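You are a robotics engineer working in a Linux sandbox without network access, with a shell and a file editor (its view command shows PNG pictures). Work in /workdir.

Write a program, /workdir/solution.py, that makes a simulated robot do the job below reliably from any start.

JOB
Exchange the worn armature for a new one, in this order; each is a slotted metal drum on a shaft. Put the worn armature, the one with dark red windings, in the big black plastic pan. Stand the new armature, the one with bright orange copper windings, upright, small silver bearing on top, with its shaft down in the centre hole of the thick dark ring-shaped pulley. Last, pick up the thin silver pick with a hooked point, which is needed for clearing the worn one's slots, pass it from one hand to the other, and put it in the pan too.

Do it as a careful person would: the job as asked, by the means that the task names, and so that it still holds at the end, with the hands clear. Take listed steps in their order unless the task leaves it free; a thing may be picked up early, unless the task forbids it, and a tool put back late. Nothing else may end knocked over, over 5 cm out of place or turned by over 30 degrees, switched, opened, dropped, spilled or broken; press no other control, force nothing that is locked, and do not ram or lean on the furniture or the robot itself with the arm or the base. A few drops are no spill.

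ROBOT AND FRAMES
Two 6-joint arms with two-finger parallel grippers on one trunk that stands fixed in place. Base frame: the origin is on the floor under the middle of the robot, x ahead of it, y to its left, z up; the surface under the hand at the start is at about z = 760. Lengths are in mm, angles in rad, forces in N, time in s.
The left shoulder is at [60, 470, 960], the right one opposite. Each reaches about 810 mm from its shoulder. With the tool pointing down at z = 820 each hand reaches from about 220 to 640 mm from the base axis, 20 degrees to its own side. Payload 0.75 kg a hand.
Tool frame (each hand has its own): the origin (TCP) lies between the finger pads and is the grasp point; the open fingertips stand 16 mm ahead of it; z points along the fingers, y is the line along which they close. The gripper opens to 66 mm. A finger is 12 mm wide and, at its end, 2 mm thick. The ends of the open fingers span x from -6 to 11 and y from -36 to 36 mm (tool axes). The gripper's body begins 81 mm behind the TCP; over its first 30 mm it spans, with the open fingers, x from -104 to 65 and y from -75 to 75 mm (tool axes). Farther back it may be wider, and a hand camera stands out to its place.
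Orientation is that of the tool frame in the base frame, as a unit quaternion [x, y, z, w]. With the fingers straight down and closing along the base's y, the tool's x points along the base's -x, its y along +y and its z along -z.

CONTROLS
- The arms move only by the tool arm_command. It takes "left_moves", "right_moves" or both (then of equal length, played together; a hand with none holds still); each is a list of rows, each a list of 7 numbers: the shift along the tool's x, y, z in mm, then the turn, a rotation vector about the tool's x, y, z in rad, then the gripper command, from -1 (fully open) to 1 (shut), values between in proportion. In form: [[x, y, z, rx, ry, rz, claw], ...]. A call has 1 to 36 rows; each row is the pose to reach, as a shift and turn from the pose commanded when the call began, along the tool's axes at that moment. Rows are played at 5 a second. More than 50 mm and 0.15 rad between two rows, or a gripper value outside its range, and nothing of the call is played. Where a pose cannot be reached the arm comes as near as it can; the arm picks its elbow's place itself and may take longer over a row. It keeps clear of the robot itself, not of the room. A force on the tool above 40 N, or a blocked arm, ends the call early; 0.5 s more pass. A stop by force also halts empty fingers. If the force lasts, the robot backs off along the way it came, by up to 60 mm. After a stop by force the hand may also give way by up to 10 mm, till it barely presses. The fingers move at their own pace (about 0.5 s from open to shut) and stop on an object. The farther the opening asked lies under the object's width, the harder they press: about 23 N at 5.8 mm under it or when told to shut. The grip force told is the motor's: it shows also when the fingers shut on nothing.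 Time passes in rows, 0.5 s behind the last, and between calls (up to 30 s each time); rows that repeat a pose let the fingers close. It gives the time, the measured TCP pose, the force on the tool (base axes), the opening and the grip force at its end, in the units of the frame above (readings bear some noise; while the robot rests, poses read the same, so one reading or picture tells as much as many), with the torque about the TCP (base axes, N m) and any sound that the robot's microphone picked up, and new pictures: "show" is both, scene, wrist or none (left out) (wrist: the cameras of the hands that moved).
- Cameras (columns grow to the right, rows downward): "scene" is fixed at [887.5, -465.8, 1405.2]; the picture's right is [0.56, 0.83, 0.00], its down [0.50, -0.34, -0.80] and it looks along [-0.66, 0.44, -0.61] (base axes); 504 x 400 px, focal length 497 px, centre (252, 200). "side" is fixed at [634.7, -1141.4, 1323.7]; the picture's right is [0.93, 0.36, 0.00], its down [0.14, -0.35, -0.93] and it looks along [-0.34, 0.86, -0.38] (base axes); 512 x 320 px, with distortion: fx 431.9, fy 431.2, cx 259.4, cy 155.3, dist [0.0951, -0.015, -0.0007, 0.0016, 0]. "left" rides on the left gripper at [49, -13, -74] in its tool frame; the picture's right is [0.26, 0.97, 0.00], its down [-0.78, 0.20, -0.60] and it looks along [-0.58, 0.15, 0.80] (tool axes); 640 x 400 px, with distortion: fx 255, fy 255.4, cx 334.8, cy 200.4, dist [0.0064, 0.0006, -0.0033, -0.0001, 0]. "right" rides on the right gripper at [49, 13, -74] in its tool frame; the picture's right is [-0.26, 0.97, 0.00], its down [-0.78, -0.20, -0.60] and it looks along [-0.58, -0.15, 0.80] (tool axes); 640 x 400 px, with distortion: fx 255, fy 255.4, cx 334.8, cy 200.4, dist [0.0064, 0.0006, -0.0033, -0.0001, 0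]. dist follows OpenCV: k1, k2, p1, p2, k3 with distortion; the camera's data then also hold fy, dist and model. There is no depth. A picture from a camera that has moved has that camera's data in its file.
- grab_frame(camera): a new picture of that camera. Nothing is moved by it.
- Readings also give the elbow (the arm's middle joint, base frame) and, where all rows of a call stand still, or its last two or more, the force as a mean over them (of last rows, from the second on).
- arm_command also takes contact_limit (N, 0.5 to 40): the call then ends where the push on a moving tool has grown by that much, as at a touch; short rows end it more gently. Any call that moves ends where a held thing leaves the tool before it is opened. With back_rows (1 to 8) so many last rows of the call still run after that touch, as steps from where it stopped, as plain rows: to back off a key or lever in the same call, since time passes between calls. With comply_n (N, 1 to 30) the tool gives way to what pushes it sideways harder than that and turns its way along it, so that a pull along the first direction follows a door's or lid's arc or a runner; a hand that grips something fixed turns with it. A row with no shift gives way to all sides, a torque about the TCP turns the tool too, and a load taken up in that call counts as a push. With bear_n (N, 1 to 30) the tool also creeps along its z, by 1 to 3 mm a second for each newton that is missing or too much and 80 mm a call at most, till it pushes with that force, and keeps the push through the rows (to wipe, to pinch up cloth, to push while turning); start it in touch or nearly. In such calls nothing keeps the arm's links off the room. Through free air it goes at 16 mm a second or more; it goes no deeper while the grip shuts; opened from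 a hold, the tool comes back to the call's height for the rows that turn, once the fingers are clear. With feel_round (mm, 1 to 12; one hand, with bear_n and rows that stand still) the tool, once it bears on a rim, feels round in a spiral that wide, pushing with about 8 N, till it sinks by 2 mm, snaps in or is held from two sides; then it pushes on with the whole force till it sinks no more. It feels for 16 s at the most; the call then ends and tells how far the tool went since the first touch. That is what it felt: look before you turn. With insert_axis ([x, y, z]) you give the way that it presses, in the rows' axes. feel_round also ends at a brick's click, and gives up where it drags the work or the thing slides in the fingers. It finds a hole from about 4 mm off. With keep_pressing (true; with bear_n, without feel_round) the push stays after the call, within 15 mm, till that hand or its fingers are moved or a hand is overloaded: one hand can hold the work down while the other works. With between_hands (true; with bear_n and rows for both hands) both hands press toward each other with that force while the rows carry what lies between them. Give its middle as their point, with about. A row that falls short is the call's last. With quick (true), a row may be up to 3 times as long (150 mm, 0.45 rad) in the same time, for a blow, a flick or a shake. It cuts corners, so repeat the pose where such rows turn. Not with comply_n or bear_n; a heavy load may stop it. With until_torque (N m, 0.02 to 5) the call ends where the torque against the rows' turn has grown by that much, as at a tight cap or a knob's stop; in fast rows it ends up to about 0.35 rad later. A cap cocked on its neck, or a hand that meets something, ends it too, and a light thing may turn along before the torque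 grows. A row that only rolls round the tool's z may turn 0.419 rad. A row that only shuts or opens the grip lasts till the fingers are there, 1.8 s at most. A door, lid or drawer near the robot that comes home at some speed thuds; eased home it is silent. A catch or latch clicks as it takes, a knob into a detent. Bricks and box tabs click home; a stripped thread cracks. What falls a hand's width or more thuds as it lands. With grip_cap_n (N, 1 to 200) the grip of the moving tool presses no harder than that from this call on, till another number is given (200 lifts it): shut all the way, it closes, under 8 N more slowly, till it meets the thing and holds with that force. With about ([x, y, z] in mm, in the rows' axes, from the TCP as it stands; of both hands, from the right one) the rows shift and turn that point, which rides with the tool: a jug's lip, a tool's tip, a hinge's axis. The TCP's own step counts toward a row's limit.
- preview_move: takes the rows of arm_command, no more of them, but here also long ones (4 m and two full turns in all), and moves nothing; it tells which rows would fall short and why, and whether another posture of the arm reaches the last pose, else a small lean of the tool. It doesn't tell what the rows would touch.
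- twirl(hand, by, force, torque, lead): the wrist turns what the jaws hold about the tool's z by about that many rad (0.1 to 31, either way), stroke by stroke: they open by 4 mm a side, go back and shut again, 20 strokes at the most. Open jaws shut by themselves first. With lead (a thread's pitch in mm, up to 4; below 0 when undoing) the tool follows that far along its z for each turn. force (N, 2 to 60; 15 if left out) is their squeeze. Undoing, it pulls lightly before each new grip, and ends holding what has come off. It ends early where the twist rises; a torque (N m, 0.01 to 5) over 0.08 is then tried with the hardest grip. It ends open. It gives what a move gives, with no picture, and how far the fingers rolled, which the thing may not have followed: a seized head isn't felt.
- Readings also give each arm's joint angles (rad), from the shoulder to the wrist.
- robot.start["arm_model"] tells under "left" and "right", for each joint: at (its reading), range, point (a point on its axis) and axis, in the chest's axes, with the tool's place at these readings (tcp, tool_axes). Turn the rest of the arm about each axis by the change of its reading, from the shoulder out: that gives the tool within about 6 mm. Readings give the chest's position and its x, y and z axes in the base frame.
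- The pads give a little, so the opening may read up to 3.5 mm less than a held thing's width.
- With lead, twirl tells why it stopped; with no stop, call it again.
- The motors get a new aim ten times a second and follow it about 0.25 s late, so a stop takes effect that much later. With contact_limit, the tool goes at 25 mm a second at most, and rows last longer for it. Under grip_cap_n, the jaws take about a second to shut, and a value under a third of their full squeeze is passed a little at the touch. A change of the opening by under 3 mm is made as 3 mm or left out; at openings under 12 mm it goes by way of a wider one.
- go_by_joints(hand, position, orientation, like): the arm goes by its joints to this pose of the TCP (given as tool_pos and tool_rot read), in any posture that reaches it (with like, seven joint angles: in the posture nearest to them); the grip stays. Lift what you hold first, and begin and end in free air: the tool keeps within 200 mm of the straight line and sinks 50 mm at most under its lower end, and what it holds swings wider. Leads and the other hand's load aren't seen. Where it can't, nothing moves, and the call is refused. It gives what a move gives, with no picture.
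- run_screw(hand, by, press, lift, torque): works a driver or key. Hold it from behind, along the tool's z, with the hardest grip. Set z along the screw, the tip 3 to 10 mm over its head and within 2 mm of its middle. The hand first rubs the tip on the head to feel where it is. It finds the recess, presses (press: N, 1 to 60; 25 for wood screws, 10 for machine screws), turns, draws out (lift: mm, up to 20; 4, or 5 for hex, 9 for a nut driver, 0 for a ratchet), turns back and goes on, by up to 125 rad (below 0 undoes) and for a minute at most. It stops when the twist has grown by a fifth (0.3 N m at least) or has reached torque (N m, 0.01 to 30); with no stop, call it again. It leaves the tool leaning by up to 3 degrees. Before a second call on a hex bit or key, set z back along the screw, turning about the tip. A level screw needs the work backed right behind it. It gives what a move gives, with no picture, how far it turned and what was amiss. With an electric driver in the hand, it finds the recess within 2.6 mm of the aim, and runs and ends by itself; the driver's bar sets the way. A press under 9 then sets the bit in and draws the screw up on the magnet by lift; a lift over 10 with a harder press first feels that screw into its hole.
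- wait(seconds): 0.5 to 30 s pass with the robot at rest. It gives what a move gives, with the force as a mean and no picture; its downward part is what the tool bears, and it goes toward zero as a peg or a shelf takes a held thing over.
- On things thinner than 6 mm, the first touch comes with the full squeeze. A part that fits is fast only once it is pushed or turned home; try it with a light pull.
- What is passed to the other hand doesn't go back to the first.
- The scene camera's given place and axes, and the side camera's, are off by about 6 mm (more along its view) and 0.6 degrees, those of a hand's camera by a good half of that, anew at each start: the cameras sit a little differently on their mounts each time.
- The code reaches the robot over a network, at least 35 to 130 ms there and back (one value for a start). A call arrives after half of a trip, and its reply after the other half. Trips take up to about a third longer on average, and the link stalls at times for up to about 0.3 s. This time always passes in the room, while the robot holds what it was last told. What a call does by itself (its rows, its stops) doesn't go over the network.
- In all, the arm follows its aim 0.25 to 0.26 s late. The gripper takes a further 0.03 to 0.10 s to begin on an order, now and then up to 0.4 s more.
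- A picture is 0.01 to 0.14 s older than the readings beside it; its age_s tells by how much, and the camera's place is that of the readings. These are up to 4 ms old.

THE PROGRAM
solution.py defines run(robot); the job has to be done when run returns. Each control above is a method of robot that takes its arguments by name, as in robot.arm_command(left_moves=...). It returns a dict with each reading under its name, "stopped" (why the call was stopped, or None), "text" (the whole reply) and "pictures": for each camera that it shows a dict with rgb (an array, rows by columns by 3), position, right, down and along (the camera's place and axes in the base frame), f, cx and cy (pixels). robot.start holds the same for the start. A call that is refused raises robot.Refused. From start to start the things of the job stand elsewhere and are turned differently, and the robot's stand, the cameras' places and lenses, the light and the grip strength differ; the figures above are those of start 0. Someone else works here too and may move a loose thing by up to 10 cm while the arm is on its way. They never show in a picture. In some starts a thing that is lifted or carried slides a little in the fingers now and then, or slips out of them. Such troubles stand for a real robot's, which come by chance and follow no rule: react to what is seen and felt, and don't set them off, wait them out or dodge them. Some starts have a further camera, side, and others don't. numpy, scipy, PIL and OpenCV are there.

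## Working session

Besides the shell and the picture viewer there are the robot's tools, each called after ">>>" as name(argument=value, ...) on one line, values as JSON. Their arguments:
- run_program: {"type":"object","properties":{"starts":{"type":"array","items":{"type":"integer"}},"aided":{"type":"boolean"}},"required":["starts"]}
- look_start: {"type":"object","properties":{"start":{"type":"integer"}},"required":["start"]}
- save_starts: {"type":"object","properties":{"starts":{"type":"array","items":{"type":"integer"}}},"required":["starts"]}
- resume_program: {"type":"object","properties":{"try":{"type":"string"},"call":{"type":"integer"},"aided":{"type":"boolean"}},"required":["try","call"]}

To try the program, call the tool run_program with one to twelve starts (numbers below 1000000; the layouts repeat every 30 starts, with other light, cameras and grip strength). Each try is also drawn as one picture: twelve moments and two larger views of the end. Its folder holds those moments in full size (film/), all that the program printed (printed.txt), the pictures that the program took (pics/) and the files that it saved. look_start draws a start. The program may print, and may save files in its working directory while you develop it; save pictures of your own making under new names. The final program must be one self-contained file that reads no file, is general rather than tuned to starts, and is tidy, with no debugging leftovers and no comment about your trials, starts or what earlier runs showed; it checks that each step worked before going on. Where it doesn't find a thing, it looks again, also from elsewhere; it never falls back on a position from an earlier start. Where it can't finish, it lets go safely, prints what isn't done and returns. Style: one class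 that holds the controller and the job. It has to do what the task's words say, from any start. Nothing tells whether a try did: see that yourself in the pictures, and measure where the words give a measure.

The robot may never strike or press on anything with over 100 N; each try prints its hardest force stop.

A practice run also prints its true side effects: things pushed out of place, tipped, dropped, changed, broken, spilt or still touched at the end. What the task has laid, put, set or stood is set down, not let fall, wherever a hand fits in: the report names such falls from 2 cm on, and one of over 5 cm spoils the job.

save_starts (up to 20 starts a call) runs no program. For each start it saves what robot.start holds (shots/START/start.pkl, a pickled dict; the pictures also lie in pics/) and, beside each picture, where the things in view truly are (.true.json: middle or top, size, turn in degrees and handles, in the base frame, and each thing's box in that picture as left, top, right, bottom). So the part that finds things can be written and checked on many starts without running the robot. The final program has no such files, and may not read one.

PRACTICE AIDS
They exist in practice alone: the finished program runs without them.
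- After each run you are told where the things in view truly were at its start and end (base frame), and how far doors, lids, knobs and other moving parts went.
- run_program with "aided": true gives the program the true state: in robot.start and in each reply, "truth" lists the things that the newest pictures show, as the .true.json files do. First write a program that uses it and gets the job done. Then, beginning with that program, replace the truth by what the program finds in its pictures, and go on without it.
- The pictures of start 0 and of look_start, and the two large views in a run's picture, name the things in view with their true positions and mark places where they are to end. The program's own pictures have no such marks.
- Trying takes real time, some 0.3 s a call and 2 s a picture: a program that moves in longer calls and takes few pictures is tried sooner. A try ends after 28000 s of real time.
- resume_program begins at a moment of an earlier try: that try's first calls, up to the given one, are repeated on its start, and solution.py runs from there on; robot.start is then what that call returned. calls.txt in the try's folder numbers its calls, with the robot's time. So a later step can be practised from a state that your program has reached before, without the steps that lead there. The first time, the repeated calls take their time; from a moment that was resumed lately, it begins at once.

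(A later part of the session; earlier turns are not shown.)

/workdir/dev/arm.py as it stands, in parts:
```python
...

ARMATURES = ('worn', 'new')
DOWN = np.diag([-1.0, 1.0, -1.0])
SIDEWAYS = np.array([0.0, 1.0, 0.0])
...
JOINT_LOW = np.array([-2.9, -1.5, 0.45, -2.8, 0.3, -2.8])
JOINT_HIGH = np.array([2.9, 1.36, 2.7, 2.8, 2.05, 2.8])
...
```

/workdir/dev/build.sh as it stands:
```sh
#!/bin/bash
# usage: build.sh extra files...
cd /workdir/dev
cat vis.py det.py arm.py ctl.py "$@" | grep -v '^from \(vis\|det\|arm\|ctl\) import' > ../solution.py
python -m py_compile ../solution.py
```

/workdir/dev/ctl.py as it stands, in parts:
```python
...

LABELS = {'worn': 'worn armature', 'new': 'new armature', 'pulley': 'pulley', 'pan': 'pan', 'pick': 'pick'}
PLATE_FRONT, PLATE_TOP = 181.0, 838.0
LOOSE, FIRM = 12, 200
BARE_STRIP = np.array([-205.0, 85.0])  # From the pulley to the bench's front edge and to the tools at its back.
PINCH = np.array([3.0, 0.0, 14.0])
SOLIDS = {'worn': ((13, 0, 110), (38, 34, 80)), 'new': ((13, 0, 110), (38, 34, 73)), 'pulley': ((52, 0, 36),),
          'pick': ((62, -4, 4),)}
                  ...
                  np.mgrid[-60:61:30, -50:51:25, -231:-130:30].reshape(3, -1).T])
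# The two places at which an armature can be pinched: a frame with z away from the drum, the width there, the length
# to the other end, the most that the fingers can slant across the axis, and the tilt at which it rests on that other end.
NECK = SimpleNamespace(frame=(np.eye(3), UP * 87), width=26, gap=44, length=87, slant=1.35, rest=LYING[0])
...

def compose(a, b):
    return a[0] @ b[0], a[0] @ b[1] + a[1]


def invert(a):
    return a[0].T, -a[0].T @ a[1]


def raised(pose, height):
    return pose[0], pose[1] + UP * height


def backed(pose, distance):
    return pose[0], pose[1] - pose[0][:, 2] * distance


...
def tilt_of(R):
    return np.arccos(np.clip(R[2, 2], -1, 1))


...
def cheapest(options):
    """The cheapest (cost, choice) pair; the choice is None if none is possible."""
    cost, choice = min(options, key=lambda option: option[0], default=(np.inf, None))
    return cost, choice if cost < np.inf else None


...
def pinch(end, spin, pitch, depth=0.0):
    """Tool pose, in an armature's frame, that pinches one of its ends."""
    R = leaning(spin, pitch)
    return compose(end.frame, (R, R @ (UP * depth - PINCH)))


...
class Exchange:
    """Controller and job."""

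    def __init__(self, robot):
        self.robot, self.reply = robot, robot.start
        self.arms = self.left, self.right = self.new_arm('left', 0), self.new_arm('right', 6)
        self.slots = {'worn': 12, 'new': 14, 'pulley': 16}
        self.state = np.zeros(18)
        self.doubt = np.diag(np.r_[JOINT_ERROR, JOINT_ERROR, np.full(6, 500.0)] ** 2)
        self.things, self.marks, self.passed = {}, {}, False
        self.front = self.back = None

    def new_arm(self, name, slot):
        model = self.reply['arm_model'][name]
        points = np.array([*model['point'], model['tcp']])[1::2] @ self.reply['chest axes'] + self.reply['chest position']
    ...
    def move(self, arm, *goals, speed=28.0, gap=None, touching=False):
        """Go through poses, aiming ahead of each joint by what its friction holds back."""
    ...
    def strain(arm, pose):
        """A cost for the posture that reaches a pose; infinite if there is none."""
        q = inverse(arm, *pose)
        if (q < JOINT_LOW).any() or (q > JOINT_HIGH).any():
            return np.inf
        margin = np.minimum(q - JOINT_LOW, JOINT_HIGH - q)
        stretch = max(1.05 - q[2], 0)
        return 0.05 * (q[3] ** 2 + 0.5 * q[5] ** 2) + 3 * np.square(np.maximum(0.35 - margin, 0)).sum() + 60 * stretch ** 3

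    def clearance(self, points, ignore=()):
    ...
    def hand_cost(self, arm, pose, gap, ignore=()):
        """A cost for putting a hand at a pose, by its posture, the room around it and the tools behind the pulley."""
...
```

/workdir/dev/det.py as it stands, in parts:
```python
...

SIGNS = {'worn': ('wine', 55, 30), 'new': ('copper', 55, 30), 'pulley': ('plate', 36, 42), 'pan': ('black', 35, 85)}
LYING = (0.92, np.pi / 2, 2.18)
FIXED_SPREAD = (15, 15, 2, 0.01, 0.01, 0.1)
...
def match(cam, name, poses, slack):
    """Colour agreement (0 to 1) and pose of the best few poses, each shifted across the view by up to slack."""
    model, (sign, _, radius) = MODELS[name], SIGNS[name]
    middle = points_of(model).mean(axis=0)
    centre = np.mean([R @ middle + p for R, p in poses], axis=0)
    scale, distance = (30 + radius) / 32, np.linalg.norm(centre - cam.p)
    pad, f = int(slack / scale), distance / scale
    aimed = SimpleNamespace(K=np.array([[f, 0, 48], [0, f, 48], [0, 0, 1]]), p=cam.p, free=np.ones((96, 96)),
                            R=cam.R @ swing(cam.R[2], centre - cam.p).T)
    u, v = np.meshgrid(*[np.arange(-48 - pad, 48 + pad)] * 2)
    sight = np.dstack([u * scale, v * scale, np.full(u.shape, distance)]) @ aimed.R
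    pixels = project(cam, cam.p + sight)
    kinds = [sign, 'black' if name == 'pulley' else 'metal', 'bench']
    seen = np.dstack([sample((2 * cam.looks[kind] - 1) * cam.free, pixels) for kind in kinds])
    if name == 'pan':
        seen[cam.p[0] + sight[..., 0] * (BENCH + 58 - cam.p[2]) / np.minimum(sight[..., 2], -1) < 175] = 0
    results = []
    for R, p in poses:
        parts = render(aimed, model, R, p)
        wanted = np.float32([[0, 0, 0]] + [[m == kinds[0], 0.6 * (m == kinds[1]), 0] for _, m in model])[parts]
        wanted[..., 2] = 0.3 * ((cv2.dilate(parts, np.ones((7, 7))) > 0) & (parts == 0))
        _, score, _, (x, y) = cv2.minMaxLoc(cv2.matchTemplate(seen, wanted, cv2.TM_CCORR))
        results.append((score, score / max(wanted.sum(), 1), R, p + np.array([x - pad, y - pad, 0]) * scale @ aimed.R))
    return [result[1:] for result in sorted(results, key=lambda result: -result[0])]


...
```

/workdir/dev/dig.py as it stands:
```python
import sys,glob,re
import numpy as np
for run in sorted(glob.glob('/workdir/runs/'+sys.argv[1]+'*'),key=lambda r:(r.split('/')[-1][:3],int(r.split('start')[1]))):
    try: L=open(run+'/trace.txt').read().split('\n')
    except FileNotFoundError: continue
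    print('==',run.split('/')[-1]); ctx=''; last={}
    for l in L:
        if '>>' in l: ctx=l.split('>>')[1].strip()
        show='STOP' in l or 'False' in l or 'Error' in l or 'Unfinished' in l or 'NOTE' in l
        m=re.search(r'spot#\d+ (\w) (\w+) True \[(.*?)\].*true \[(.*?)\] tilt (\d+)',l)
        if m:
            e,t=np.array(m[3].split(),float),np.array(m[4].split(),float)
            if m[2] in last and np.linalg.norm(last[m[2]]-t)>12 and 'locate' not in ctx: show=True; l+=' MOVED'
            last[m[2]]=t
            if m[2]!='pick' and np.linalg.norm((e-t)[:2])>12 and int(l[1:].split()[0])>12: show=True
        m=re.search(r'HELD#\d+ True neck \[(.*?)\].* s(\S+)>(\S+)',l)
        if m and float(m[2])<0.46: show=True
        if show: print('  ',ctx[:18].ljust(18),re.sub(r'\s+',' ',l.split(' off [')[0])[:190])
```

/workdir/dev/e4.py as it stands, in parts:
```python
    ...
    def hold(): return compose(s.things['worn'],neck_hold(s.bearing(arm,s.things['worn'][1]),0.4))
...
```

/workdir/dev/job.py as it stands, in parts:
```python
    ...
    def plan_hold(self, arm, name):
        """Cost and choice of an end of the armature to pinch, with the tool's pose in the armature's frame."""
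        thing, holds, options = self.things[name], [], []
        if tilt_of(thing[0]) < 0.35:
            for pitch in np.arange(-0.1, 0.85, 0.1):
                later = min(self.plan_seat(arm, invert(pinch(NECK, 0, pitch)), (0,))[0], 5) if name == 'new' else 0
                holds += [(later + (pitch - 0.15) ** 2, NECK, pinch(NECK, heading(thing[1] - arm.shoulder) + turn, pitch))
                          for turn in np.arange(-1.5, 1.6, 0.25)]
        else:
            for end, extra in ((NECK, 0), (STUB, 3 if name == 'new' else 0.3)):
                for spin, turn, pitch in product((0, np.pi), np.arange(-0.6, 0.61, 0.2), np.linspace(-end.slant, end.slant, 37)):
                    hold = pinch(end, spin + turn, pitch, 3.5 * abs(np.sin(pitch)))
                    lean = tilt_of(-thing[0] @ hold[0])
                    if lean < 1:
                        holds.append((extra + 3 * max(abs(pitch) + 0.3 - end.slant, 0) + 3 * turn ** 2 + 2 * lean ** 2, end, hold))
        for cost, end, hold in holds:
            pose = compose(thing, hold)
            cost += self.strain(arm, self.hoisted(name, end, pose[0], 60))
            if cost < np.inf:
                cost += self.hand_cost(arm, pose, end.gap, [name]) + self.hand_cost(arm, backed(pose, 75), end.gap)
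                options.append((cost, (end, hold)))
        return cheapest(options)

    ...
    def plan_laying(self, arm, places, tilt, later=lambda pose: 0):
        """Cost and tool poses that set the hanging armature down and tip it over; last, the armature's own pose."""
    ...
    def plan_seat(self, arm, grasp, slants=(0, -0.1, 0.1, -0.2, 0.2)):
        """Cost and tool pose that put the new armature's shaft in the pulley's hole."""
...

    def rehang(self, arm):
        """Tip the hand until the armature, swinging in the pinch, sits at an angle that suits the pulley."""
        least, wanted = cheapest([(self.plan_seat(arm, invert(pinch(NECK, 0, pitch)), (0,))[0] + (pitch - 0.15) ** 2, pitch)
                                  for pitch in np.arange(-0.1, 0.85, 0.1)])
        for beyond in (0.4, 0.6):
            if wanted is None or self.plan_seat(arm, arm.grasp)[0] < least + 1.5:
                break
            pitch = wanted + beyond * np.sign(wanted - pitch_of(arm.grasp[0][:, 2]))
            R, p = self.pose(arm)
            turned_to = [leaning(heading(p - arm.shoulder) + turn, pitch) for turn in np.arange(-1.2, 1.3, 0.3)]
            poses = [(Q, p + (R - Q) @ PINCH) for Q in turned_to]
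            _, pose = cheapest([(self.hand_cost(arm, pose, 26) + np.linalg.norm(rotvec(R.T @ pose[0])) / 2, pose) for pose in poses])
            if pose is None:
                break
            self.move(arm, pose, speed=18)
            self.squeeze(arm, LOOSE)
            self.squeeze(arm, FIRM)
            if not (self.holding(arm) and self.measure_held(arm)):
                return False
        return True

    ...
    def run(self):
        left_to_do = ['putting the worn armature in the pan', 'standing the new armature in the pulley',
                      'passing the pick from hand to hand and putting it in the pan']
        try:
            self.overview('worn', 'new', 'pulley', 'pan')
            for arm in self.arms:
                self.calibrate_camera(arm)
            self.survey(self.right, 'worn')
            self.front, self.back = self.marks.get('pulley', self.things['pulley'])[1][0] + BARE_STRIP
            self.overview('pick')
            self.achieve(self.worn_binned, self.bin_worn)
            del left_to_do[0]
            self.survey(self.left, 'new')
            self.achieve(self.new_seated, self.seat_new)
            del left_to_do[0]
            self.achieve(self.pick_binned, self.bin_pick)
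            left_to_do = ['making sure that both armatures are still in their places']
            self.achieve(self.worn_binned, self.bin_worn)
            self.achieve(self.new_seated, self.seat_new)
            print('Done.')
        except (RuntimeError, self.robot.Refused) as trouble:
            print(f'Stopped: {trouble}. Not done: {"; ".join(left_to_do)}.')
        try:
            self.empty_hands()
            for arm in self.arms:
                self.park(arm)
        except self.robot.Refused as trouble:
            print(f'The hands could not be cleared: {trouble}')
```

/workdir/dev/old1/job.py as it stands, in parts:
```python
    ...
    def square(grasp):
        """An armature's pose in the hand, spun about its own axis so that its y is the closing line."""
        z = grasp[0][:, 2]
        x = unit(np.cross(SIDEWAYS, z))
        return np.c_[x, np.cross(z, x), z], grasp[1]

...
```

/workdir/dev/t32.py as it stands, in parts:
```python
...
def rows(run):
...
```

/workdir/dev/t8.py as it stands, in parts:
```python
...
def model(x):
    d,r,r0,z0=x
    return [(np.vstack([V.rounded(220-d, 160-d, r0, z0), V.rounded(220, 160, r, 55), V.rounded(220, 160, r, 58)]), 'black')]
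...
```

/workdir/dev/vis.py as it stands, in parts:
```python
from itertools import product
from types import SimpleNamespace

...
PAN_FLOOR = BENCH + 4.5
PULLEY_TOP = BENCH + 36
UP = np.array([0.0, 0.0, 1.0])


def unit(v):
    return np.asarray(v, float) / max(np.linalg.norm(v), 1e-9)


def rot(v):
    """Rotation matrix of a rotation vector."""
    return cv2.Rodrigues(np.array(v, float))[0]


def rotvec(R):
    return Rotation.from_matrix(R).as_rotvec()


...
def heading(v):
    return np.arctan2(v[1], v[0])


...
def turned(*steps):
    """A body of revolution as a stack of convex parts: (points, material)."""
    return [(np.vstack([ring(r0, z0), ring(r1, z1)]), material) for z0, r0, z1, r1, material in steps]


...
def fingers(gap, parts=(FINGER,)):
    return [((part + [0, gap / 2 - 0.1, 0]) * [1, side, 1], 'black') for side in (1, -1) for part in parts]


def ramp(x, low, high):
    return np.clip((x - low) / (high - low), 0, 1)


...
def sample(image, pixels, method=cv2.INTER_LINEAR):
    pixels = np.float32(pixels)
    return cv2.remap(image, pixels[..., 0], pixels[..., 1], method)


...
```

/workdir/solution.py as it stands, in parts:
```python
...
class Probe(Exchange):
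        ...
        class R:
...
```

```bash
cd /workdir/dev; python dig.py 024 | cut -c1-200; grep -h "shifted" ../runs/024*/trace.txt | grep -c NOTE; cat ../runs/024_start46/trace.txt | grep ">>\|<<" | cut -c1-60 | head -90
```

```text
== 024_start31
   carry right        [33 t56] HELD#12 True neck [ 5.8 -0.1 15. ] pitch 23 roll -0.4 c [ 280.4 -223.9 904.1] tilt 15 s0.45>0.49 true [ 271 -225 904] tilt 15 yaw -6.0
   locate right pan   [120 t212] spot#34 r pan True [ 298.1 -228.2 815. ] tilt 0 az 80 (s0.72 w1.11) true [ 287 -233 789] tilt 0 yaw -100.0
== 024_start34
   take_armature righ [31 t50] STOP arm_command stopped in row 5 (right hand): the held thing left the tool; the commanded pose is now the measured 
   take_armature righ [31 t52] << take_armature False
   take_armature left [74 t118] spot#27 l new False [358.6 247.4 815. ] tilt 0 az 0 (-) true [298 190 797] tilt 53 yaw -3.0
   take_armature left [75 t120] << take_armature False
   take_armature left [89 t139] HELD#32 True neck [ 5.8 -0. 9.5] pitch 21 roll 0.2 c [281.3 184.8 844.2] tilt 24 s0.29>0.48 true [284 180 845] tilt 24 yaw 12.0
== 024_start36
   survey right worn  [9 t24] spot#4 r worn False [411.6 -60.3 815. ] tilt 0 az 0 (-) (-) (-) true [409 -60 815] tilt 0 yaw -78.0
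   survey left new    [48 t86] spot#16 l new True [426.2 241.9 815. ] tilt 0 az 0 (s0.70 w0.89) true [419 224 815] tilt 0 yaw 125.0
   survey left new    [50 t90] spot#17 l pulley True [469.1 62.1 790. ] tilt 0 az 0 (s0.79 w1.17) true [470 50 778] tilt 0 yaw -90.0
   survey left new    [50 t90] spot#18 l new True [418.9 236.6 815. ] tilt 0 az 0 (s0.65 w1.02) true [419 224 815] tilt 0 yaw 125.0
   locate left pulley [52 t93] spot#19 l pulley True [469.5 62. 790. ] tilt 0 az 0 (s0.79 w1.16) true [470 50 778] tilt 0 yaw -90.0
   locate left new    [54 t96] spot#20 l new True [414.4 236.8 815. ] tilt 0 az 0 (s0.72 w0.96) true [419 224 815] tilt 0 yaw 125.0
   take_armature left [56 t98] spot#21 l new True [414.4 235.8 815. ] tilt 0 az 0 (s0.58 w0.83) true [419 224 815] tilt 0 yaw 125.0
   take_armature left [58 t100] spot#22 l new True [414. 235.1 815. ] tilt 0 az 0 (s0.64 w0.90) true [419 224 815] tilt 0 yaw 125.0
   locate left new    [84 t131] spot#27 l new True [473. 59.8 818. ] tilt 0 az 0 (s0.59 w0.81) true [471 47 818] tilt 0 yaw 113.0
   locate left new    [134 t223] spot#37 l new True [472.8 59.6 817.9] tilt 0 az 0 (s0.61 w0.85) true [471 47 818] tilt 0 yaw 113.0
== 024_start37
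   survey right worn  [9 t25] spot#4 r worn False [390.7 -14.6 815. ] tilt 0 az 0 (-) (-) (-) true [382 -10 815] tilt 0 yaw -101.0
   take_armature left [51 t94] spot#21 l new False [443. 277.1 815. ] tilt 0 az 0 (-) true [413 364 797] tilt 53 yaw -21.0
   take_armature left [52 t96] << take_armature False
   take_armature left [67 t115] HELD#26 True neck [ 7. 0.1 10.6] pitch 5 roll -0.0 c [419.6 367.6 843.1] tilt 9 s0.17>0.53 true [412 369 842] tilt 8 yaw -35.0
== 024_start40
   locate right worn  [16 t36] spot#7 r worn True [503.5 -80.3 815. ] tilt 0 az 0 (s0.67 w0.92) true [488 -74 815] tilt 0 yaw -1.0
   take_armature righ [18 t38] spot#8 r worn True [503.3 -79.9 815. ] tilt 0 az 0 (s0.58 w0.82) true [488 -74 815] tilt 0 yaw -1.0
   take_armature righ [20 t40] spot#9 r worn True [502.8 -80.2 815. ] tilt 0 az 0 (s0.58 w0.81) true [488 -74 815] tilt 0 yaw -1.0
   take_armature righ [22 t42] spot#10 r worn True [502.1 -80.2 815. ] tilt 0 az 0 (s0.40 w0.68) true [488 -74 815] tilt 0 yaw -1.0
   locate right pan   [39 t70] spot#13 r pan True [ 380.7 -276. 815. ] tilt 0 az 78 (s0.87 w1.29) true [ 369 -271 789] tilt 0 yaw 79.0
   locate right worn  [41 t72] spot#14 r worn True [ 378.6 -245.2 800.8] tilt 53 az 49 (s0.61 w0.84) true [ 366 -241 801] tilt 53 yaw -22.0
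   survey left new    [44 t80] spot#16 l new False [351.9 297.7 814.9] tilt 0 az 0 (-) true [368 288 815] tilt 0 yaw 104.0
== 024_start41
   survey right worn  [9 t24] spot#4 r worn False [ 300.3 -149.4 815. ] tilt 0 az 0 (-) (-) (-) (-) true [ 297 -144 815] tilt 0 yaw -5.0
   take_armature left [57 t102] spot#22 l new False [360.5 143.1 815. ] tilt 0 az 0 (-) true [424 165 797] tilt 53 yaw -59.0
   take_armature left [58 t103] << take_armature False
   take_armature left [72 t122] HELD#27 True neck [ 2.6 -0.2 12.1] pitch -32 roll -0.1 c [441.2 172.4 845.5] tilt 29 s0.29>0.56 true [440 170 845] tilt 29 yaw -59.0
   rehang left        [76 t133] HELD#28 True neck [ 2.5 0.1 15.2] pitch 39 roll 0.1 c [429.7 169.6 837.8] tilt 7 s0.23>0.50 true [426 168 836] tilt 9 yaw -48.0
== 024_start42
   carry left         [64 t114] HELD#25 True neck [ 2. 0.5 13.4] pitch 42 roll 0.3 c [476.5 -50.9 869.3] tilt 1 s0.45>0.47 true [468 -46 868] tilt 2 yaw -178.0
   let_go right       [117 t217] spot#32 r worn False [ 394.9 -382.7 800.2] tilt 54 az -132 (-) true [ 397 -385 801] tilt 53 yaw -175.0
== 024_start43
   take_armature left [56 t100] spot#21 l new False [404.6 182. 815. ] tilt 0 az 0 (-) true [329 203 797] tilt 54 yaw 44.0
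   take_armature left [57 t101] << take_armature False
   locate left new    [59 t104] spot#22 l new False [404.6 182. 815. ] tilt 0 az 0 (-) (-) (-) true [328 203 797] tilt 53 yaw 43.0
   overview new       [62 t108] spot#23 l new True [330.3 205.4 796. ] tilt 53 az -19 (s0.69 w1.05) true [328 203 797] tilt 53 yaw 43.0
   take_armature left [74 t124] HELD#27 True neck [ 5.2 -0.1 8.4] pitch 24 roll -0.0 c [309.7 210.3 845.6] tilt 31 s0.32>0.55 true [309 210 846] tilt 30 yaw 37.0
   lower_into_pulley  [83 t143] HELD#29 True neck [ 7.4 -0.3 13.8] pitch 25 roll -0.1 c [472.5 49. 860.1] tilt 0 s0.35>0.47 true [472 51 861] tilt 2 yaw 7.0
== 024_start44
   survey left new    [45 t86] spot#16 l new False None None true [317 284 815] tilt 0 yaw 37.0
== 024_start45
   take_armature righ [18 t37] spot#8 r worn True [ 358. -115.8 815. ] tilt 0 az 0 (s0.57 w0.90) true [ 346 -116 815] tilt 0 yaw -27.0
   take_armature righ [20 t39] spot#9 r worn True [ 358.7 -114.1 815. ] tilt 0 az 0 (s0.52 w0.89) true [ 346 -116 815] tilt 0 yaw -27.0
   locate right pan   [39 t69] spot#13 r pan True [ 334.1 -327.7 815. ] tilt 0 az 46 (s0.86 w1.25) true [ 322 -325 789] tilt 0 yaw 46.0
   locate right worn  [41 t72] spot#14 r worn True [ 358.8 -315.1 801. ] tilt 54 az 66 (s0.68 w0.91) true [ 346 -314 801] tilt 53 yaw -7.0
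   survey left new    [44 t79] spot#16 l new False [391.3 269.3 814.9] tilt 0 az 0 (-) true [390 263 815] tilt 0 yaw 169.0
   let_go right       [123 t205] spot#32 r worn False [ 358.8 -315.1 801. ] tilt 54 az 66 (-) (-) (-) true [ 348 -312 801] tilt 53 yaw -7.0
== 024_start46
   survey left new    [45 t82] spot#16 l new False [402.6 273.8 814.8] tilt 0 az 0 (-) true [408 276 815] tilt 0 yaw -86.0
   survey left new    [47 t86] spot#18 l new True [429.4 278.1 815. ] tilt 0 az 0 (s0.68 w0.97) true [408 276 815] tilt 0 yaw -86.0
   locate left new    [51 t92] spot#20 l new True [422.5 270. 815. ] tilt 0 az 0 (s0.73 w1.08) true [408 276 815] tilt 0 yaw -86.0
   take_armature left [53 t96] spot#21 l new False [422.5 270. 815. ] tilt 0 az 0 (-) true [478 244 796] tilt 125 yaw -126.0
   take_armature left [54 t98] << take_armature False
   locate left new    [56 t101] spot#22 l new True [493.6 236.7 793.2] tilt 125 az 155 (-) (s0.69 w0.86) true [478 244 796] tilt 125 yaw -126.0
   take_armature left [58 t104] spot#23 l new True [492.5 236.7 796.9] tilt 120 az 155 (s0.61 w0.80) true [478 244 796] tilt 125 yaw -126.0
   take_armature left [60 t106] spot#24 l new True [492. 237.1 798. ] tilt 122 az 155 (s0.59 w0.79) true [478 244 796] tilt 125 yaw -126.0
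   take_armature left [62 t108] spot#25 l new True [491.9 236.7 798. ] tilt 123 az 155 (s0.51 w0.68) true [478 244 796] tilt 125 yaw -126.0
   take_armature left [69 t118] HELD#26 True neck [ 1.1 0.8 17.9] pitch 14 roll 0.4 c [488. 240.8 839.9] tilt 171 s0.17>0.60 true [474 248 839] tilt 173 yaw -128.0
   locate left new    [78 t144] spot#27 l new True [448.9 204.3 798.2] tilt 88 az 92 (s0.70 w0.97) true [436 210 798] tilt 90 yaw -177.0
   take_armature left [80 t150] spot#28 l new True [447.7 202.1 798.8] tilt 93 az 92 (s0.57 w0.86) true [436 210 798] tilt 90 yaw -177.0
   take_armature left [83 t154] spot#29 l new True [448.3 201.7 798.7] tilt 91 az 91 (s0.52 w0.84) true [436 210 798] tilt 90 yaw -177.0
   take_armature left [85 t155] spot#30 l new True [448.3 201.7 799.1] tilt 90 az 91 (s0.50 w0.79) true [436 210 798] tilt 90 yaw -177.0
   take_armature left [92 t165] HELD#31 True neck [ 2.7 -0.1 12.8] pitch -8 roll -0.1 c [448.2 188.9 843.1] tilt 23 s0.23>0.62 true [436 197 843] tilt 23 yaw -166.0
   rehang left        [96 t178] HELD#32 True neck [ 3.3 0.1 14.5] pitch 27 roll 0.0 c [456.3 206.5 841. ] tilt 19 s0.31>0.61 true [441 213 839] tilt 19 yaw 138.0
   locate left new    [120 t215] spot#35 l new True [482.2 44.9 817.3] tilt 0 az 0 (s0.64 w0.89) true [469 52 818] tilt 0 yaw 58.0
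   locate left new    [160 t301] spot#44 l new True [481.6 44.9 817.5] tilt 0 az 0 (s0.66 w0.92) true [469 52 818] tilt 0 yaw 58.0
== 024_start47
   locate right worn  [17 t39] spot#7 r worn True [428.8 -21.2 815. ] tilt 0 az 0 (s0.56 w0.87) true [423 -33 815] tilt 0 yaw -174.0
   take_armature righ [19 t41] spot#8 r worn True [428.5 -21.8 815. ] tilt 0 az 0 (s0.50 w0.81) true [423 -33 815] tilt 0 yaw -174.0
   locate right pan   [40 t79] spot#13 r pan True [ 367.6 -267.6 815. ] tilt 0 az 144 (s0.90 w1.26) true [ 360 -277 789] tilt 0 yaw 143.0
   locate right worn  [42 t81] spot#14 r worn True [ 384.6 -281.2 802.1] tilt 53 az -1 (s0.50 w0.71) (s0.51 w0.72) (-) true [ 375 -289 801] tilt 53 yaw 114.0
   survey left new    [45 t91] spot#16 l new True [275.5 201.8 815. ] tilt 0 az 0 (s0.87 w1.04) true [271 190 815] tilt 0 yaw -12.0
   survey left new    [47 t95] spot#18 l new True [275.1 201.8 815. ] tilt 0 az 0 (s0.70 w0.97) true [271 190 815] tilt 0 yaw -12.0
   locate left new    [77 t133] spot#27 l new True [428.4 109.9 817.8] tilt 0 az 0 (s0.68 w0.89) true [416 104 818] tilt 0 yaw -5.0
   let_go right       [113 t207] spot#32 r worn True [ 388.6 -284.8 800.4] tilt 51 az -1 (s0.66 w0.83) true [ 375 -288 801] tilt 53 yaw 114.0
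   locate right worn  [117 t212] spot#35 r worn True [ 387.4 -286. 800.9] tilt 53 az -3 (s0.50 w0.70) (s0.50 w0.71) (-) true [ 375 -288 801] tilt 53 yaw 114.0
   locate left new    [120 t221] spot#36 l new True [428.5 109.4 817.8] tilt 0 az 0 (s0.69 w0.92) true [416 104 818] tilt 0 yaw -5.0
0
[0 t0] >> overview worn new pulley pan
[5 t12] >> survey right worn
[9 t23] >> locate right pulley
[11 t27] >> overview pick
[12 t27] >> worn_binned
[12 t27] >> locate right pan
[14 t32] >> locate right worn
[16 t35] << worn_binned no
[16 t35] >> bin_worn
[16 t35] >> take_armature right worn
[26 t46] << take_armature True
[26 t46] >> bring_over right pan
[26 t46] >> carry right
[27 t51] << carry True
[29 t51] >> carry right
[30 t53] << carry True
[30 t53] >> lay_armature right
[30 t53] >> touch_down right
[35 t62] >> let_go right
[38 t67] >> worn_binned
[38 t67] >> locate right pan
[40 t70] >> locate right worn
[42 t72] << worn_binned yes
[42 t72] >> survey left new
[47 t86] >> locate left pulley
[49 t89] >> new_seated
[49 t89] >> locate left new
[51 t92] << new_seated no
[51 t92] >> seat_new
[51 t92] >> take_armature left new
[54 t98] << take_armature False
[54 t98] >> new_seated
[54 t98] >> locate left new
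[56 t101] << new_seated no
[56 t101] >> seat_new
[56 t101] >> take_armature left new
[69 t118] << take_armature True
[69 t118] >> put_aside left
[69 t118] >> carry left
[70 t127] << carry True
[70 t127] >> lay_armature left
[70 t127] >> touch_down left
[73 t135] >> let_go left
[76 t139] >> new_seated
[76 t139] >> locate left new
[78 t144] << new_seated no
[78 t144] >> seat_new
[78 t144] >> take_armature left new
[92 t165] << take_armature True
[92 t165] >> rehang left
[96 t178] << rehang True
[96 t178] >> bring_over left pulley
[96 t178] >> carry left
[98 t191] << carry True
[100 t191] >> carry left
[101 t193] << carry True
[101 t193] >> lower_into_pulley left
[110 t202] >> touch_down left
[115 t208] << lower_into_pulley True
[115 t208] >> let_go left
[118 t213] >> new_seated
[118 t213] >> locate left new
[120 t215] << new_seated yes
[120 t215] >> bin_pick
[120 t215] >> locate left pick
[122 t217] >> take_pick left
[126 t225] >> touch_down left
[131 t232] << take_pick True
[131 t232] >> pass_pick left right
[139 t255] >> let_go left
[143 t264] << pass_pick True
[143 t264] >> bring_over right pan
[143 t264] >> carry right
[144 t271] << carry True
[145 t271] >> carry right
[146 t273] << carry True
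[146 t273] >> lay_pick right
[146 t273] >> touch_down right
[148 t277] >> let_go right
[153 t286] >> worn_binned
[153 t286] >> locate right pan
[155 t290] >> locate right worn
[157 t293] << worn_binned yes
[157 t293] >> new_seated
[157 t293] >> locate left new
[160 t301] << new_seated yes
```

View /workdir/runs/024_start46/film.png

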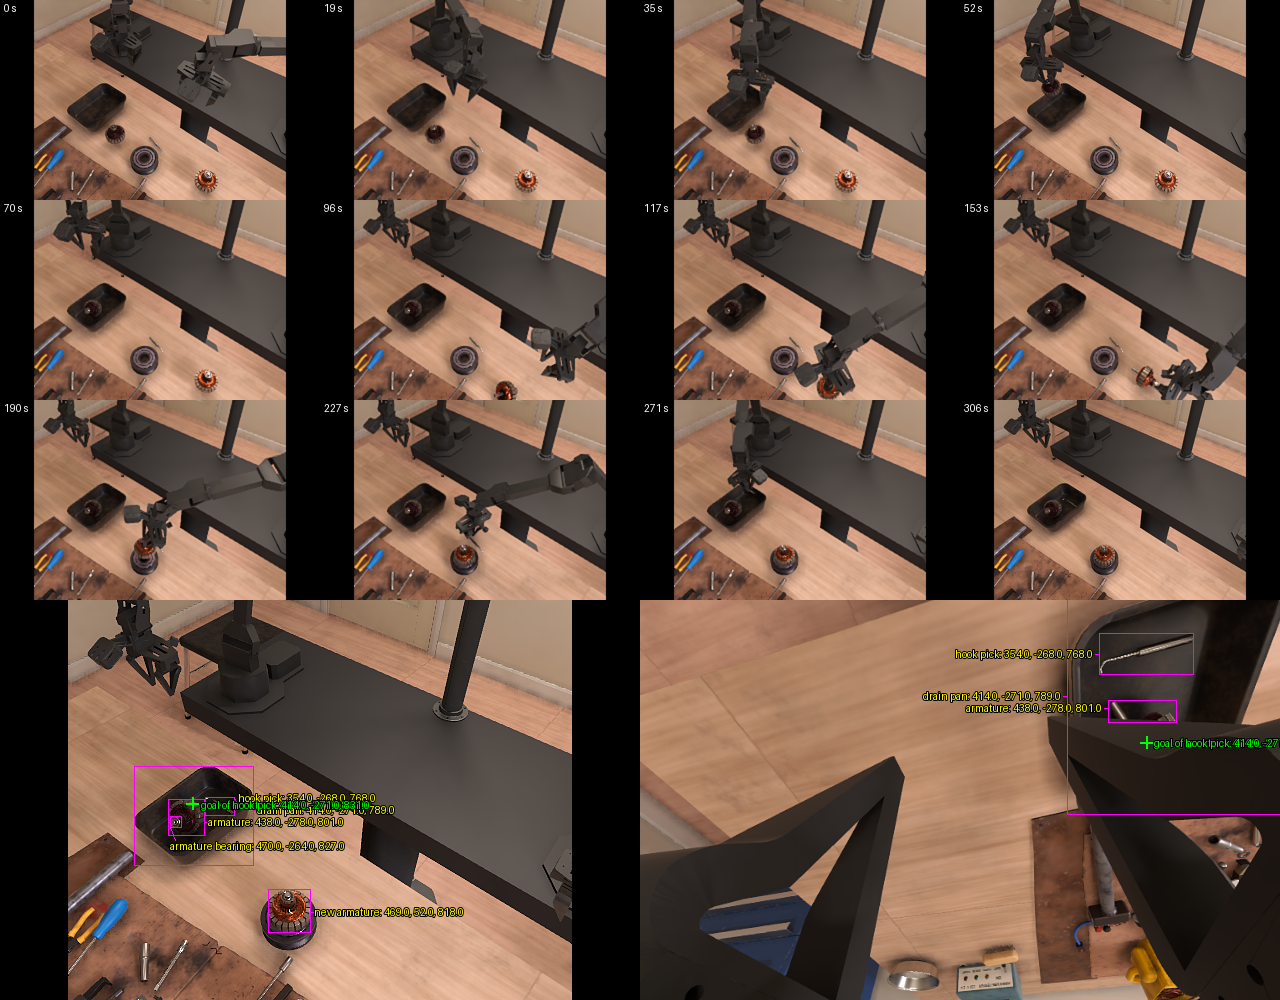

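```bash
cd /workdir/dev; for f in vis det arm ctl job; do cp $f.py old1/${f}_024.py; done; awk 'length>120 {print FILENAME":"FNR": "$0}' vis.py det.py arm.py ctl.py job.py; python -m pyflakes --version; python -m pycodestyle --version; python -m black --version
```

```text
vis.py:68: PICK = [(points[:, [2, 0, 1]], part) for points, part in turned((-52, 1.5, -25.5, 1.5, 'shank'), (-25.5, 3.5, 25.5, 3.5, 'handle'))]
vis.py:103:         'wine': ramp(red - yellow, 0.15, 0.3) * ramp(red, -0.05, 0.05) * ramp(yellow, 0.15, 0.05) * ramp(light, -0.6, -0.9),
vis.py:177:         shown = (inner == i + 1) & (materials[outer] != material) & sample(cam.free, line, cv2.INTER_NEAREST).all(axis=1)
vis.py:188:         offset = steps[k + 2] + np.clip(0.25 * (before - after) / np.minimum(before - 2 * peak + after, -1e-6), -0.5, 0.5)
vis.py:190:         rows.append(np.c_[place, normal[:, 0], offset, weight * min(1, run[-1] / count / 2.5), np.full(count, i)][shown])
arm.py:10: # What a joint stays behind its aim (rad) after moving back and forward, and the part of it that grows with the lever (mm).
ctl.py:13: # to the other end, the most that the fingers can slant across the axis, and the tilt at which it rests on that other end.
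ctl.py:15: STUB = SimpleNamespace(frame=(rot(SIDEWAYS * np.pi), UP * 11), width=9, gap=30, length=99, slant=1.75, rest=np.pi - LYING[2])
ctl.py:103:         points = np.array([*model['point'], model['tcp']])[1::2] @ self.reply['chest axes'] + self.reply['chest position']
ctl.py:105:                               links=np.linalg.norm(np.diff(points, axis=0), axis=1), gap=66.0, mount=None, held=None, unsure=0.5)
ctl.py:180:                 lag = np.clip(lag, np.where(change > 3e-4, ahead, back - 0.015), np.where(change < -3e-4, back, ahead + 0.015))
ctl.py:215:             if not self.move(arm, target, speed=5, gap=gap, touching=True) or self.pose(arm)[1][2] - target[1][2] > 0.6 * press + 0.5:
ctl.py:266:         return 0.05 * (q[3] ** 2 + 0.5 * q[5] ** 2) + 3 * np.square(np.maximum(0.35 - margin, 0)).sum() + 60 * stretch ** 3
ctl.py:290:         jaws = np.vstack([np.linspace(part[:4], 1.6 * part[4:] - 0.6 * part[:4], 9).reshape(-1, 3) for part, _ in fingers(gap)])
ctl.py:353:         noise = np.linalg.inv(found.info + np.diag([1e-3] * 3 + [10] * 3))[:5, :5] + np.diag([0.8] * 3 + [0.012] * 2) ** 2
job.py:24:                 holds += [(later + (pitch - 0.15) ** 2, NECK, pinch(NECK, heading(thing[1] - arm.shoulder) + turn, pitch))
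job.py:28:                 for spin, turn, pitch in product((0, np.pi), np.arange(-0.6, 0.61, 0.2), np.linspace(-end.slant, end.slant, 37)):
job.py:32:                         holds.append((extra + 3 * max(abs(pitch) + 0.3 - end.slant, 0) + 3 * turn ** 2 + 2 * lean ** 2, end, hold))
job.py:51:             for angle, (across, down) in product(np.arange(-1.7, 1.71, 0.1), ((0, 0), (-4, 0), (4, 0), (0, 6), (0, 12), (0, 19))):
job.py:115:             ends = [(frame @ rot(SIDEWAYS * side * tilts[k]), place + frame[:, 0] * side * runs[k] + UP * heights[k]) for k in (0, -1)]
job.py:119:             poses = [(R, place + frame[:, 0] * side * run + UP * height - R @ hang[1]) for run, height in zip(runs, heights)]
job.py:128:             cost += (max(16 - room, 0) / 5) ** 2 + self.hand_cost(arm, poses[0], 26) + self.hand_cost(arm, poses[-1], 44)
job.py:168:             return self.plan_laying(arm, [np.r_[p[:2] + R[:2, 0] * x, PAN_FLOOR] for x in (-45, -30, 30, 45)], arm.end.rest)
job.py:180:             options.append((self.hand_cost(arm, tool, 44) + self.strain(arm, raised(tool, 60)) + 30 * slant ** 2, [tool]))
job.py:185:         least, wanted = cheapest([(self.plan_seat(arm, invert(pinch(NECK, 0, pitch)), (0,))[0] + (pitch - 0.15) ** 2, pitch)
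job.py:194:             _, pose = cheapest([(self.hand_cost(arm, pose, 26) + np.linalg.norm(rotvec(R.T @ pose[0])) / 2, pose) for pose in poses])
job.py:248:         for (yaw, along), pitch, roll in product(((0, 14), (np.pi, -14)), np.arange(-0.6, 0.65, 0.1), np.arange(-0.42, 0.43, 0.07)):
job.py:286:             cost = self.hand_cost(giver, give, 8) + self.hand_cost(taker, take, 30) + self.strain(taker, backed(take, 70))
job.py:287:             options.append((cost + (z - 900) / 200 + (125 - inset) / 90 + (lean - 1.15) ** 2, (give, compose(invert(place), take))))
python3.13: No module named pyflakes
python3.13: No module named pycodestyle
python3.13: No module named black
```

```bash
cd /workdir/dev; cat > tidy1.py <<'E'
def edit(f, *pairs):
    s=open(f).read()
    for a,b in pairs:
        assert s.count(a)==1,(f,a,s.count(a))
        s=s.replace(a,b)
    open(f,'w').write(s)

edit('vis.py',
("from itertools import product\n",'''"""Exchange a worn armature for a new one, then hand over the hook pick and put it in the pan.

Things are found by fitting their shapes to the camera pictures. The same fits calibrate the hand cameras and the
joints while the robot works. Every step is repeated until a fresh look shows it done.

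A pose is a pair of a rotation matrix and a place. Lengths are in mm, angles in rad.
"""
from itertools import product
'''),
("UP = np.array([0.0, 0.0, 1.0])\n\n\n","UP = np.array([0.0, 0.0, 1.0])\n\n\n# Geometry and the shapes of things\n\n"),
("PICK = [(points[:, [2, 0, 1]], part) for points, part in turned((-52, 1.5, -25.5, 1.5, 'shank'), (-25.5, 3.5, 25.5, 3.5, 'handle'))]",
 "PICK = [(points[:, [2, 0, 1]], material)\n        for points, material in turned((-52, 1.5, -25.5, 1.5, 'shank'), (-25.5, 3.5, 25.5, 3.5, 'handle'))]"),
("def ramp(x, low, high):","# Pictures\n\ndef ramp(x, low, high):"),
("        'wine': ramp(red - yellow, 0.15, 0.3) * ramp(red, -0.05, 0.05) * ramp(yellow, 0.15, 0.05) * ramp(light, -0.6, -0.9),",
 "        'wine': (ramp(red - yellow, 0.15, 0.3) * ramp(red, -0.05, 0.05) * ramp(yellow, 0.15, 0.05)\n                 * ramp(light, -0.6, -0.9)),"),
("        shown = (inner == i + 1) & (materials[outer] != material) & sample(cam.free, line, cv2.INTER_NEAREST).all(axis=1)",
 "        usable = sample(cam.free, line, cv2.INTER_NEAREST).all(axis=1)\n        shown = usable & (inner == i + 1) & (materials[outer] != material)"),
("        offset = steps[k + 2] + np.clip(0.25 * (before - after) / np.minimum(before - 2 * peak + after, -1e-6), -0.5, 0.5)",
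 "        bend = np.minimum(before - 2 * peak + after, -1e-6)\n        offset = steps[k + 2] + np.clip(0.25 * (before - after) / bend, -0.5, 0.5)"),
("        rows.append(np.c_[place, normal[:, 0], offset, weight * min(1, run[-1] / count / 2.5), np.full(count, i)][shown])",
 "        weight *= min(1, run[-1] / count / 2.5)\n        rows.append(np.c_[place, normal[:, 0], offset, weight, np.full(count, i)][shown])"),
)
edit('det.py',
("SIGNS = {","\n# Finding things\n\n# The colour that gives a thing away, with the height and radius of that patch.\nSIGNS = {"),
("LYING = (0.92, np.pi / 2, 2.18)","LYING = (0.92, np.pi / 2, 2.18)  # Tilts at which an armature rests on its shaft, its drum alone and its bearing."),
('''    """Colour agreement (0 to 1) and pose of the best few poses, each shifted across the view by up to slack."""''',
 '''    """Colour agreement (0 to 1) and pose, best first, of poses that may shift across the view by up to slack."""'''),
)
edit('arm.py',
("ARMATURES = ('worn', 'new')\n","\n# The arms\n\n"),
("# What a joint stays behind its aim (rad) after moving back and forward, and the part of it that grows with the lever (mm).",
 "# What each joint stays behind its aim after moving back and forward, and the parts of it that grow with the lever."),
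)
edit('ctl.py',
("LABELS = {","\n# Poses and holds\n\nARMATURES = ('worn', 'new')\nLABELS = {"),
("PLATE_FRONT, PLATE_TOP = 181.0, 838.0","PLATE_FRONT, PLATE_TOP = 181.0, 838.0  # The plate that carries the arms."),
("LOOSE, FIRM = 12, 200","LOOSE, FIRM = 12, 200  # Limits of the grip force: an armature swings in the first and is held fast in the second."),
("PINCH = np.array([3.0, 0.0, 14.0])\n","PINCH = np.array([3.0, 0.0, 14.0])  # Between the fingertips, in the tool frame.\n# Upright cylinders (radius, bottom, top) that enclose a thing, and points on the gripper's body.\n"),
('''# The two places at which an armature can be pinched: a frame with z away from the drum, the width there, the length
# to the other end, the most that the fingers can slant across the axis, and the tilt at which it rests on that other end.''',
'''# The two places at which an armature can be pinched: a frame with z away from the drum, the width there, the opening
# to come in with, the length to the other end, the most that the fingers can slant across the axis, and the tilt at
# which it rests on that other end.'''),
("STUB = SimpleNamespace(frame=(rot(SIDEWAYS * np.pi), UP * 11), width=9, gap=30, length=99, slant=1.75, rest=np.pi - LYING[2])",
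 "STUB = SimpleNamespace(frame=(rot(SIDEWAYS * np.pi), UP * 11), width=9, gap=30, length=99, slant=1.75,\n                       rest=np.pi - LYING[2])"),
('''    """Controller and job."""
''','''    """Controller and job.

    things holds the pose in which each resting thing was seen last, marks its pose as the scene camera shows it.
    state holds the errors of both arms' joint readings and the places of the standing things, doubt their covariance.
    """
'''),
('''        points = np.array([*model['point'], model['tcp']])[1::2] @ self.reply['chest axes'] + self.reply['chest position']
        arm = SimpleNamespace(name=name, slot=slice(slot, slot + 6), shoulder=points[0], side=np.sign(points[0, 1]),
                              links=np.linalg.norm(np.diff(points, axis=0), axis=1), gap=66.0, mount=None, held=None, unsure=0.5)
''','''        points = np.array([*model['point'], model['tcp']])[1::2]
        points = points @ self.reply['chest axes'] + self.reply['chest position']
        arm = SimpleNamespace(name=name, slot=slice(slot, slot + 6), shoulder=points[0], side=np.sign(points[0, 1]),
                              links=np.linalg.norm(np.diff(points, axis=0), axis=1), gap=66.0, unsure=0.5,
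                              mount=None, held=None, end=None, grasp=None)
'''),
('''                lag = np.clip(lag, np.where(change > 3e-4, ahead, back - 0.015), np.where(change < -3e-4, back, ahead + 0.015))
''','''                lag = np.clip(lag, np.where(change > 3e-4, ahead, back - 0.015),
                              np.where(change < -3e-4, back, ahead + 0.015))
'''),
('''            if not self.move(arm, target, speed=5, gap=gap, touching=True) or self.pose(arm)[1][2] - target[1][2] > 0.6 * press + 0.5:
                return
            target = raised(target, min(self.pose(arm)[1][2] - target[1][2], 0) - 0.8 * press)
''','''            played = self.move(arm, target, speed=5, gap=gap, touching=True)
            short = self.pose(arm)[1][2] - target[1][2]
            if not played or short > 0.6 * press + 0.5:
                return
            target = raised(target, min(short, 0) - 0.8 * press)
'''),
('''        margin = np.minimum(q - JOINT_LOW, JOINT_HIGH - q)
        stretch = max(1.05 - q[2], 0)
        return 0.05 * (q[3] ** 2 + 0.5 * q[5] ** 2) + 3 * np.square(np.maximum(0.35 - margin, 0)).sum() + 60 * stretch ** 3
''','''        cramp = np.maximum(0.35 - np.minimum(q - JOINT_LOW, JOINT_HIGH - q), 0)
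        stretch = max(1.05 - q[2], 0)
        return 0.05 * (q[3] ** 2 + 0.5 * q[5] ** 2) + 3 * cramp @ cramp + 60 * stretch ** 3
'''),
('''        jaws = np.vstack([np.linspace(part[:4], 1.6 * part[4:] - 0.6 * part[:4], 9).reshape(-1, 3) for part, _ in fingers(gap)])
''','''        jaws = np.vstack([np.linspace(part[:4], 1.6 * part[4:] - 0.6 * part[:4], 9).reshape(-1, 3)
                          for part, _ in fingers(gap)])
'''),
('''        noise = np.linalg.inv(found.info + np.diag([1e-3] * 3 + [10] * 3))[:5, :5] + np.diag([0.8] * 3 + [0.012] * 2) ** 2
''','''        noise = np.linalg.inv(found.info + np.diag([1e-3] * 3 + [10] * 3))[:5, :5]
        noise += np.diag([0.8] * 3 + [0.012] * 2) ** 2
'''),
)
edit('job.py',
('''                holds += [(later + (pitch - 0.15) ** 2, NECK, pinch(NECK, heading(thing[1] - arm.shoulder) + turn, pitch))
                          for turn in np.arange(-1.5, 1.6, 0.25)]
''','''                for spin in heading(thing[1] - arm.shoulder) + np.arange(-1.5, 1.6, 0.25):
                    holds.append((later + (pitch - 0.15) ** 2, NECK, pinch(NECK, spin, pitch)))
'''),
('''                for spin, turn, pitch in product((0, np.pi), np.arange(-0.6, 0.61, 0.2), np.linspace(-end.slant, end.slant, 37)):
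''','''                pitches = np.linspace(-end.slant, end.slant, 37)
                for spin, turn, pitch in product((0, np.pi), np.arange(-0.6, 0.61, 0.2), pitches):
'''),
('''                    lean = tilt_of(-thing[0] @ hold[0])
                    if lean < 1:
                        holds.append((extra + 3 * max(abs(pitch) + 0.3 - end.slant, 0) + 3 * turn ** 2 + 2 * lean ** 2, end, hold))
''','''                    lean, tight = tilt_of(-thing[0] @ hold[0]), max(abs(pitch) + 0.3 - end.slant, 0)
                    if lean < 1:
                        holds.append((extra + 3 * tight + 3 * turn ** 2 + 2 * lean ** 2, end, hold))
'''),
('''            for angle, (across, down) in product(np.arange(-1.7, 1.71, 0.1), ((0, 0), (-4, 0), (4, 0), (0, 6), (0, 12), (0, 19))):
''','''            slides = (0, 0), (-4, 0), (4, 0), (0, 6), (0, 12), (0, 19)
            for angle, (across, down) in product(np.arange(-1.7, 1.71, 0.1), slides):
'''),
('''            ends = [(frame @ rot(SIDEWAYS * side * tilts[k]), place + frame[:, 0] * side * runs[k] + UP * heights[k]) for k in (0, -1)]
''','''            track = place + np.outer(side * runs, frame[:, 0]) + np.outer(heights, UP)
            ends = [(frame @ rot(SIDEWAYS * side * tilts[k]), track[k]) for k in (0, -1)]
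'''),
('''            poses = [(R, place + frame[:, 0] * side * run + UP * height - R @ hang[1]) for run, height in zip(runs, heights)]
''','''            poses = [(R, point - R @ hang[1]) for point in track]
'''),
('''            cost += (max(16 - room, 0) / 5) ** 2 + self.hand_cost(arm, poses[0], 26) + self.hand_cost(arm, poses[-1], 44)
''','''            cost += (max(16 - room, 0) / 5) ** 2
            cost += self.hand_cost(arm, poses[0], 26) + self.hand_cost(arm, poses[-1], 44)
'''),
('''            return self.plan_laying(arm, [np.r_[p[:2] + R[:2, 0] * x, PAN_FLOOR] for x in (-45, -30, 30, 45)], arm.end.rest)
''','''            places = [np.r_[p[:2] + R[:2, 0] * x, PAN_FLOOR] for x in (-45, -30, 30, 45)]
            return self.plan_laying(arm, places, arm.end.rest)
'''),
('''            options.append((self.hand_cost(arm, tool, 44) + self.strain(arm, raised(tool, 60)) + 30 * slant ** 2, [tool]))
''','''            cost = self.hand_cost(arm, tool, 44) + self.strain(arm, raised(tool, 60)) + 30 * slant ** 2
            options.append((cost, [tool]))
'''),
('''        least, wanted = cheapest([(self.plan_seat(arm, invert(pinch(NECK, 0, pitch)), (0,))[0] + (pitch - 0.15) ** 2, pitch)
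                                  for pitch in np.arange(-0.1, 0.85, 0.1)])
''','''        least, wanted = cheapest([(self.seat_cost(arm, pitch) + (pitch - 0.15) ** 2, pitch) for pitch in NECK_PITCHES])
'''),
('''            for pitch in np.arange(-0.1, 0.85, 0.1):
                later = min(self.plan_seat(arm, invert(pinch(NECK, 0, pitch)), (0,))[0], 5) if name == 'new' else 0
''','''            for pitch in NECK_PITCHES:
                later = min(self.seat_cost(arm, pitch), 5) if name == 'new' else 0
'''),
('''    def rehang(self, arm):
''','''    def seat_cost(self, arm, pitch):
        """The cost of reaching the pulley with the fingers at this pitch to the armature's axis."""
        return self.plan_seat(arm, invert(pinch(NECK, 0, pitch)), (0,))[0]

    def rehang(self, arm):
'''),
('''            _, pose = cheapest([(self.hand_cost(arm, pose, 26) + np.linalg.norm(rotvec(R.T @ pose[0])) / 2, pose) for pose in poses])
''','''            _, pose = cheapest([(self.hand_cost(arm, pose, 26) + np.linalg.norm(rotvec(R.T @ pose[0])) / 2, pose)
                                for pose in poses])
'''),
('''        for (yaw, along), pitch, roll in product(((0, 14), (np.pi, -14)), np.arange(-0.6, 0.65, 0.1), np.arange(-0.42, 0.43, 0.07)):
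''','''        ends = (0, 14), (np.pi, -14)
        for (yaw, along), pitch, roll in product(ends, np.arange(-0.6, 0.65, 0.1), np.arange(-0.42, 0.43, 0.07)):
'''),
('''            cost = self.hand_cost(giver, give, 8) + self.hand_cost(taker, take, 30) + self.strain(taker, backed(take, 70))
            options.append((cost + (z - 900) / 200 + (125 - inset) / 90 + (lean - 1.15) ** 2, (give, compose(invert(place), take))))
''','''            cost = (z - 900) / 200 + (125 - inset) / 90 + (lean - 1.15) ** 2 + self.hand_cost(giver, give, 8)
            cost += self.hand_cost(taker, take, 30) + self.strain(taker, backed(take, 70))
            options.append((cost, (give, compose(invert(place), take))))
'''),
("        except (RuntimeError, self.robot.Refused) as trouble:","        except Exception as trouble:"),
("        except self.robot.Refused as trouble:","        except Exception as trouble:"),
)
edit('ctl.py',("\n\n\ndef compose(a, b):","\nNECK_PITCHES = np.arange(-0.1, 0.85, 0.1)\n\n\ndef compose(a, b):"))
E
python tidy1.py && printf '\n\ndef run(robot):\n    Exchange(robot).run()\n' > final.py && ./build.sh job.py final.py && awk 'length>120 {print FNR": "$0}' ../solution.py; grep -n -B4 -A3 "^# Finding\|^# The arms\|^# Poses" ../solution.py; wc ../solution.py
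```

```text
258-    shift = shifts[np.clip(contrast, -0.1, 0.25).mean(axis=1).argmax()]
259-    return fit(cam, model, np.eye(3), shift, [20, 20, 20, 0.006, 0.006, 0.006], (4, 3, 2, 1.5, 1.5), keep=keep)
260-
261-
262:# Finding things
263-
264-# The colour that gives a thing away, with the height and radius of that patch.
265-SIGNS = {'worn': ('wine', 55, 30), 'new': ('copper', 55, 30), 'pulley': ('plate', 36, 42), 'pan': ('black', 35, 85)}
--
419-    along = (p - last) @ R[:, 0]
420-    return score, (R, p + R[:, 0] * (np.clip(along, -4, 4) - along))
421-
422-
423:# The arms
424-
425-DOWN = np.diag([-1.0, 1.0, -1.0])
426-SIDEWAYS = np.array([0.0, 1.0, 0.0])
--
461-    _, p, axes, points = forward(arm, q)
462-    return LAG + (OWN_SAG + LOAD_SAG * (arm.held in ARMATURES)) * np.cross(axes, p - points)[:, 2]
463-
464-
465:# Poses and holds
466-
467-ARMATURES = ('worn', 'new')
468-LABELS = {'worn': 'worn armature', 'new': 'new armature', 'pulley': 'pulley', 'pan': 'pan', 'pick': 'pick'}
 1427  8875 70166 ../solution.py
```

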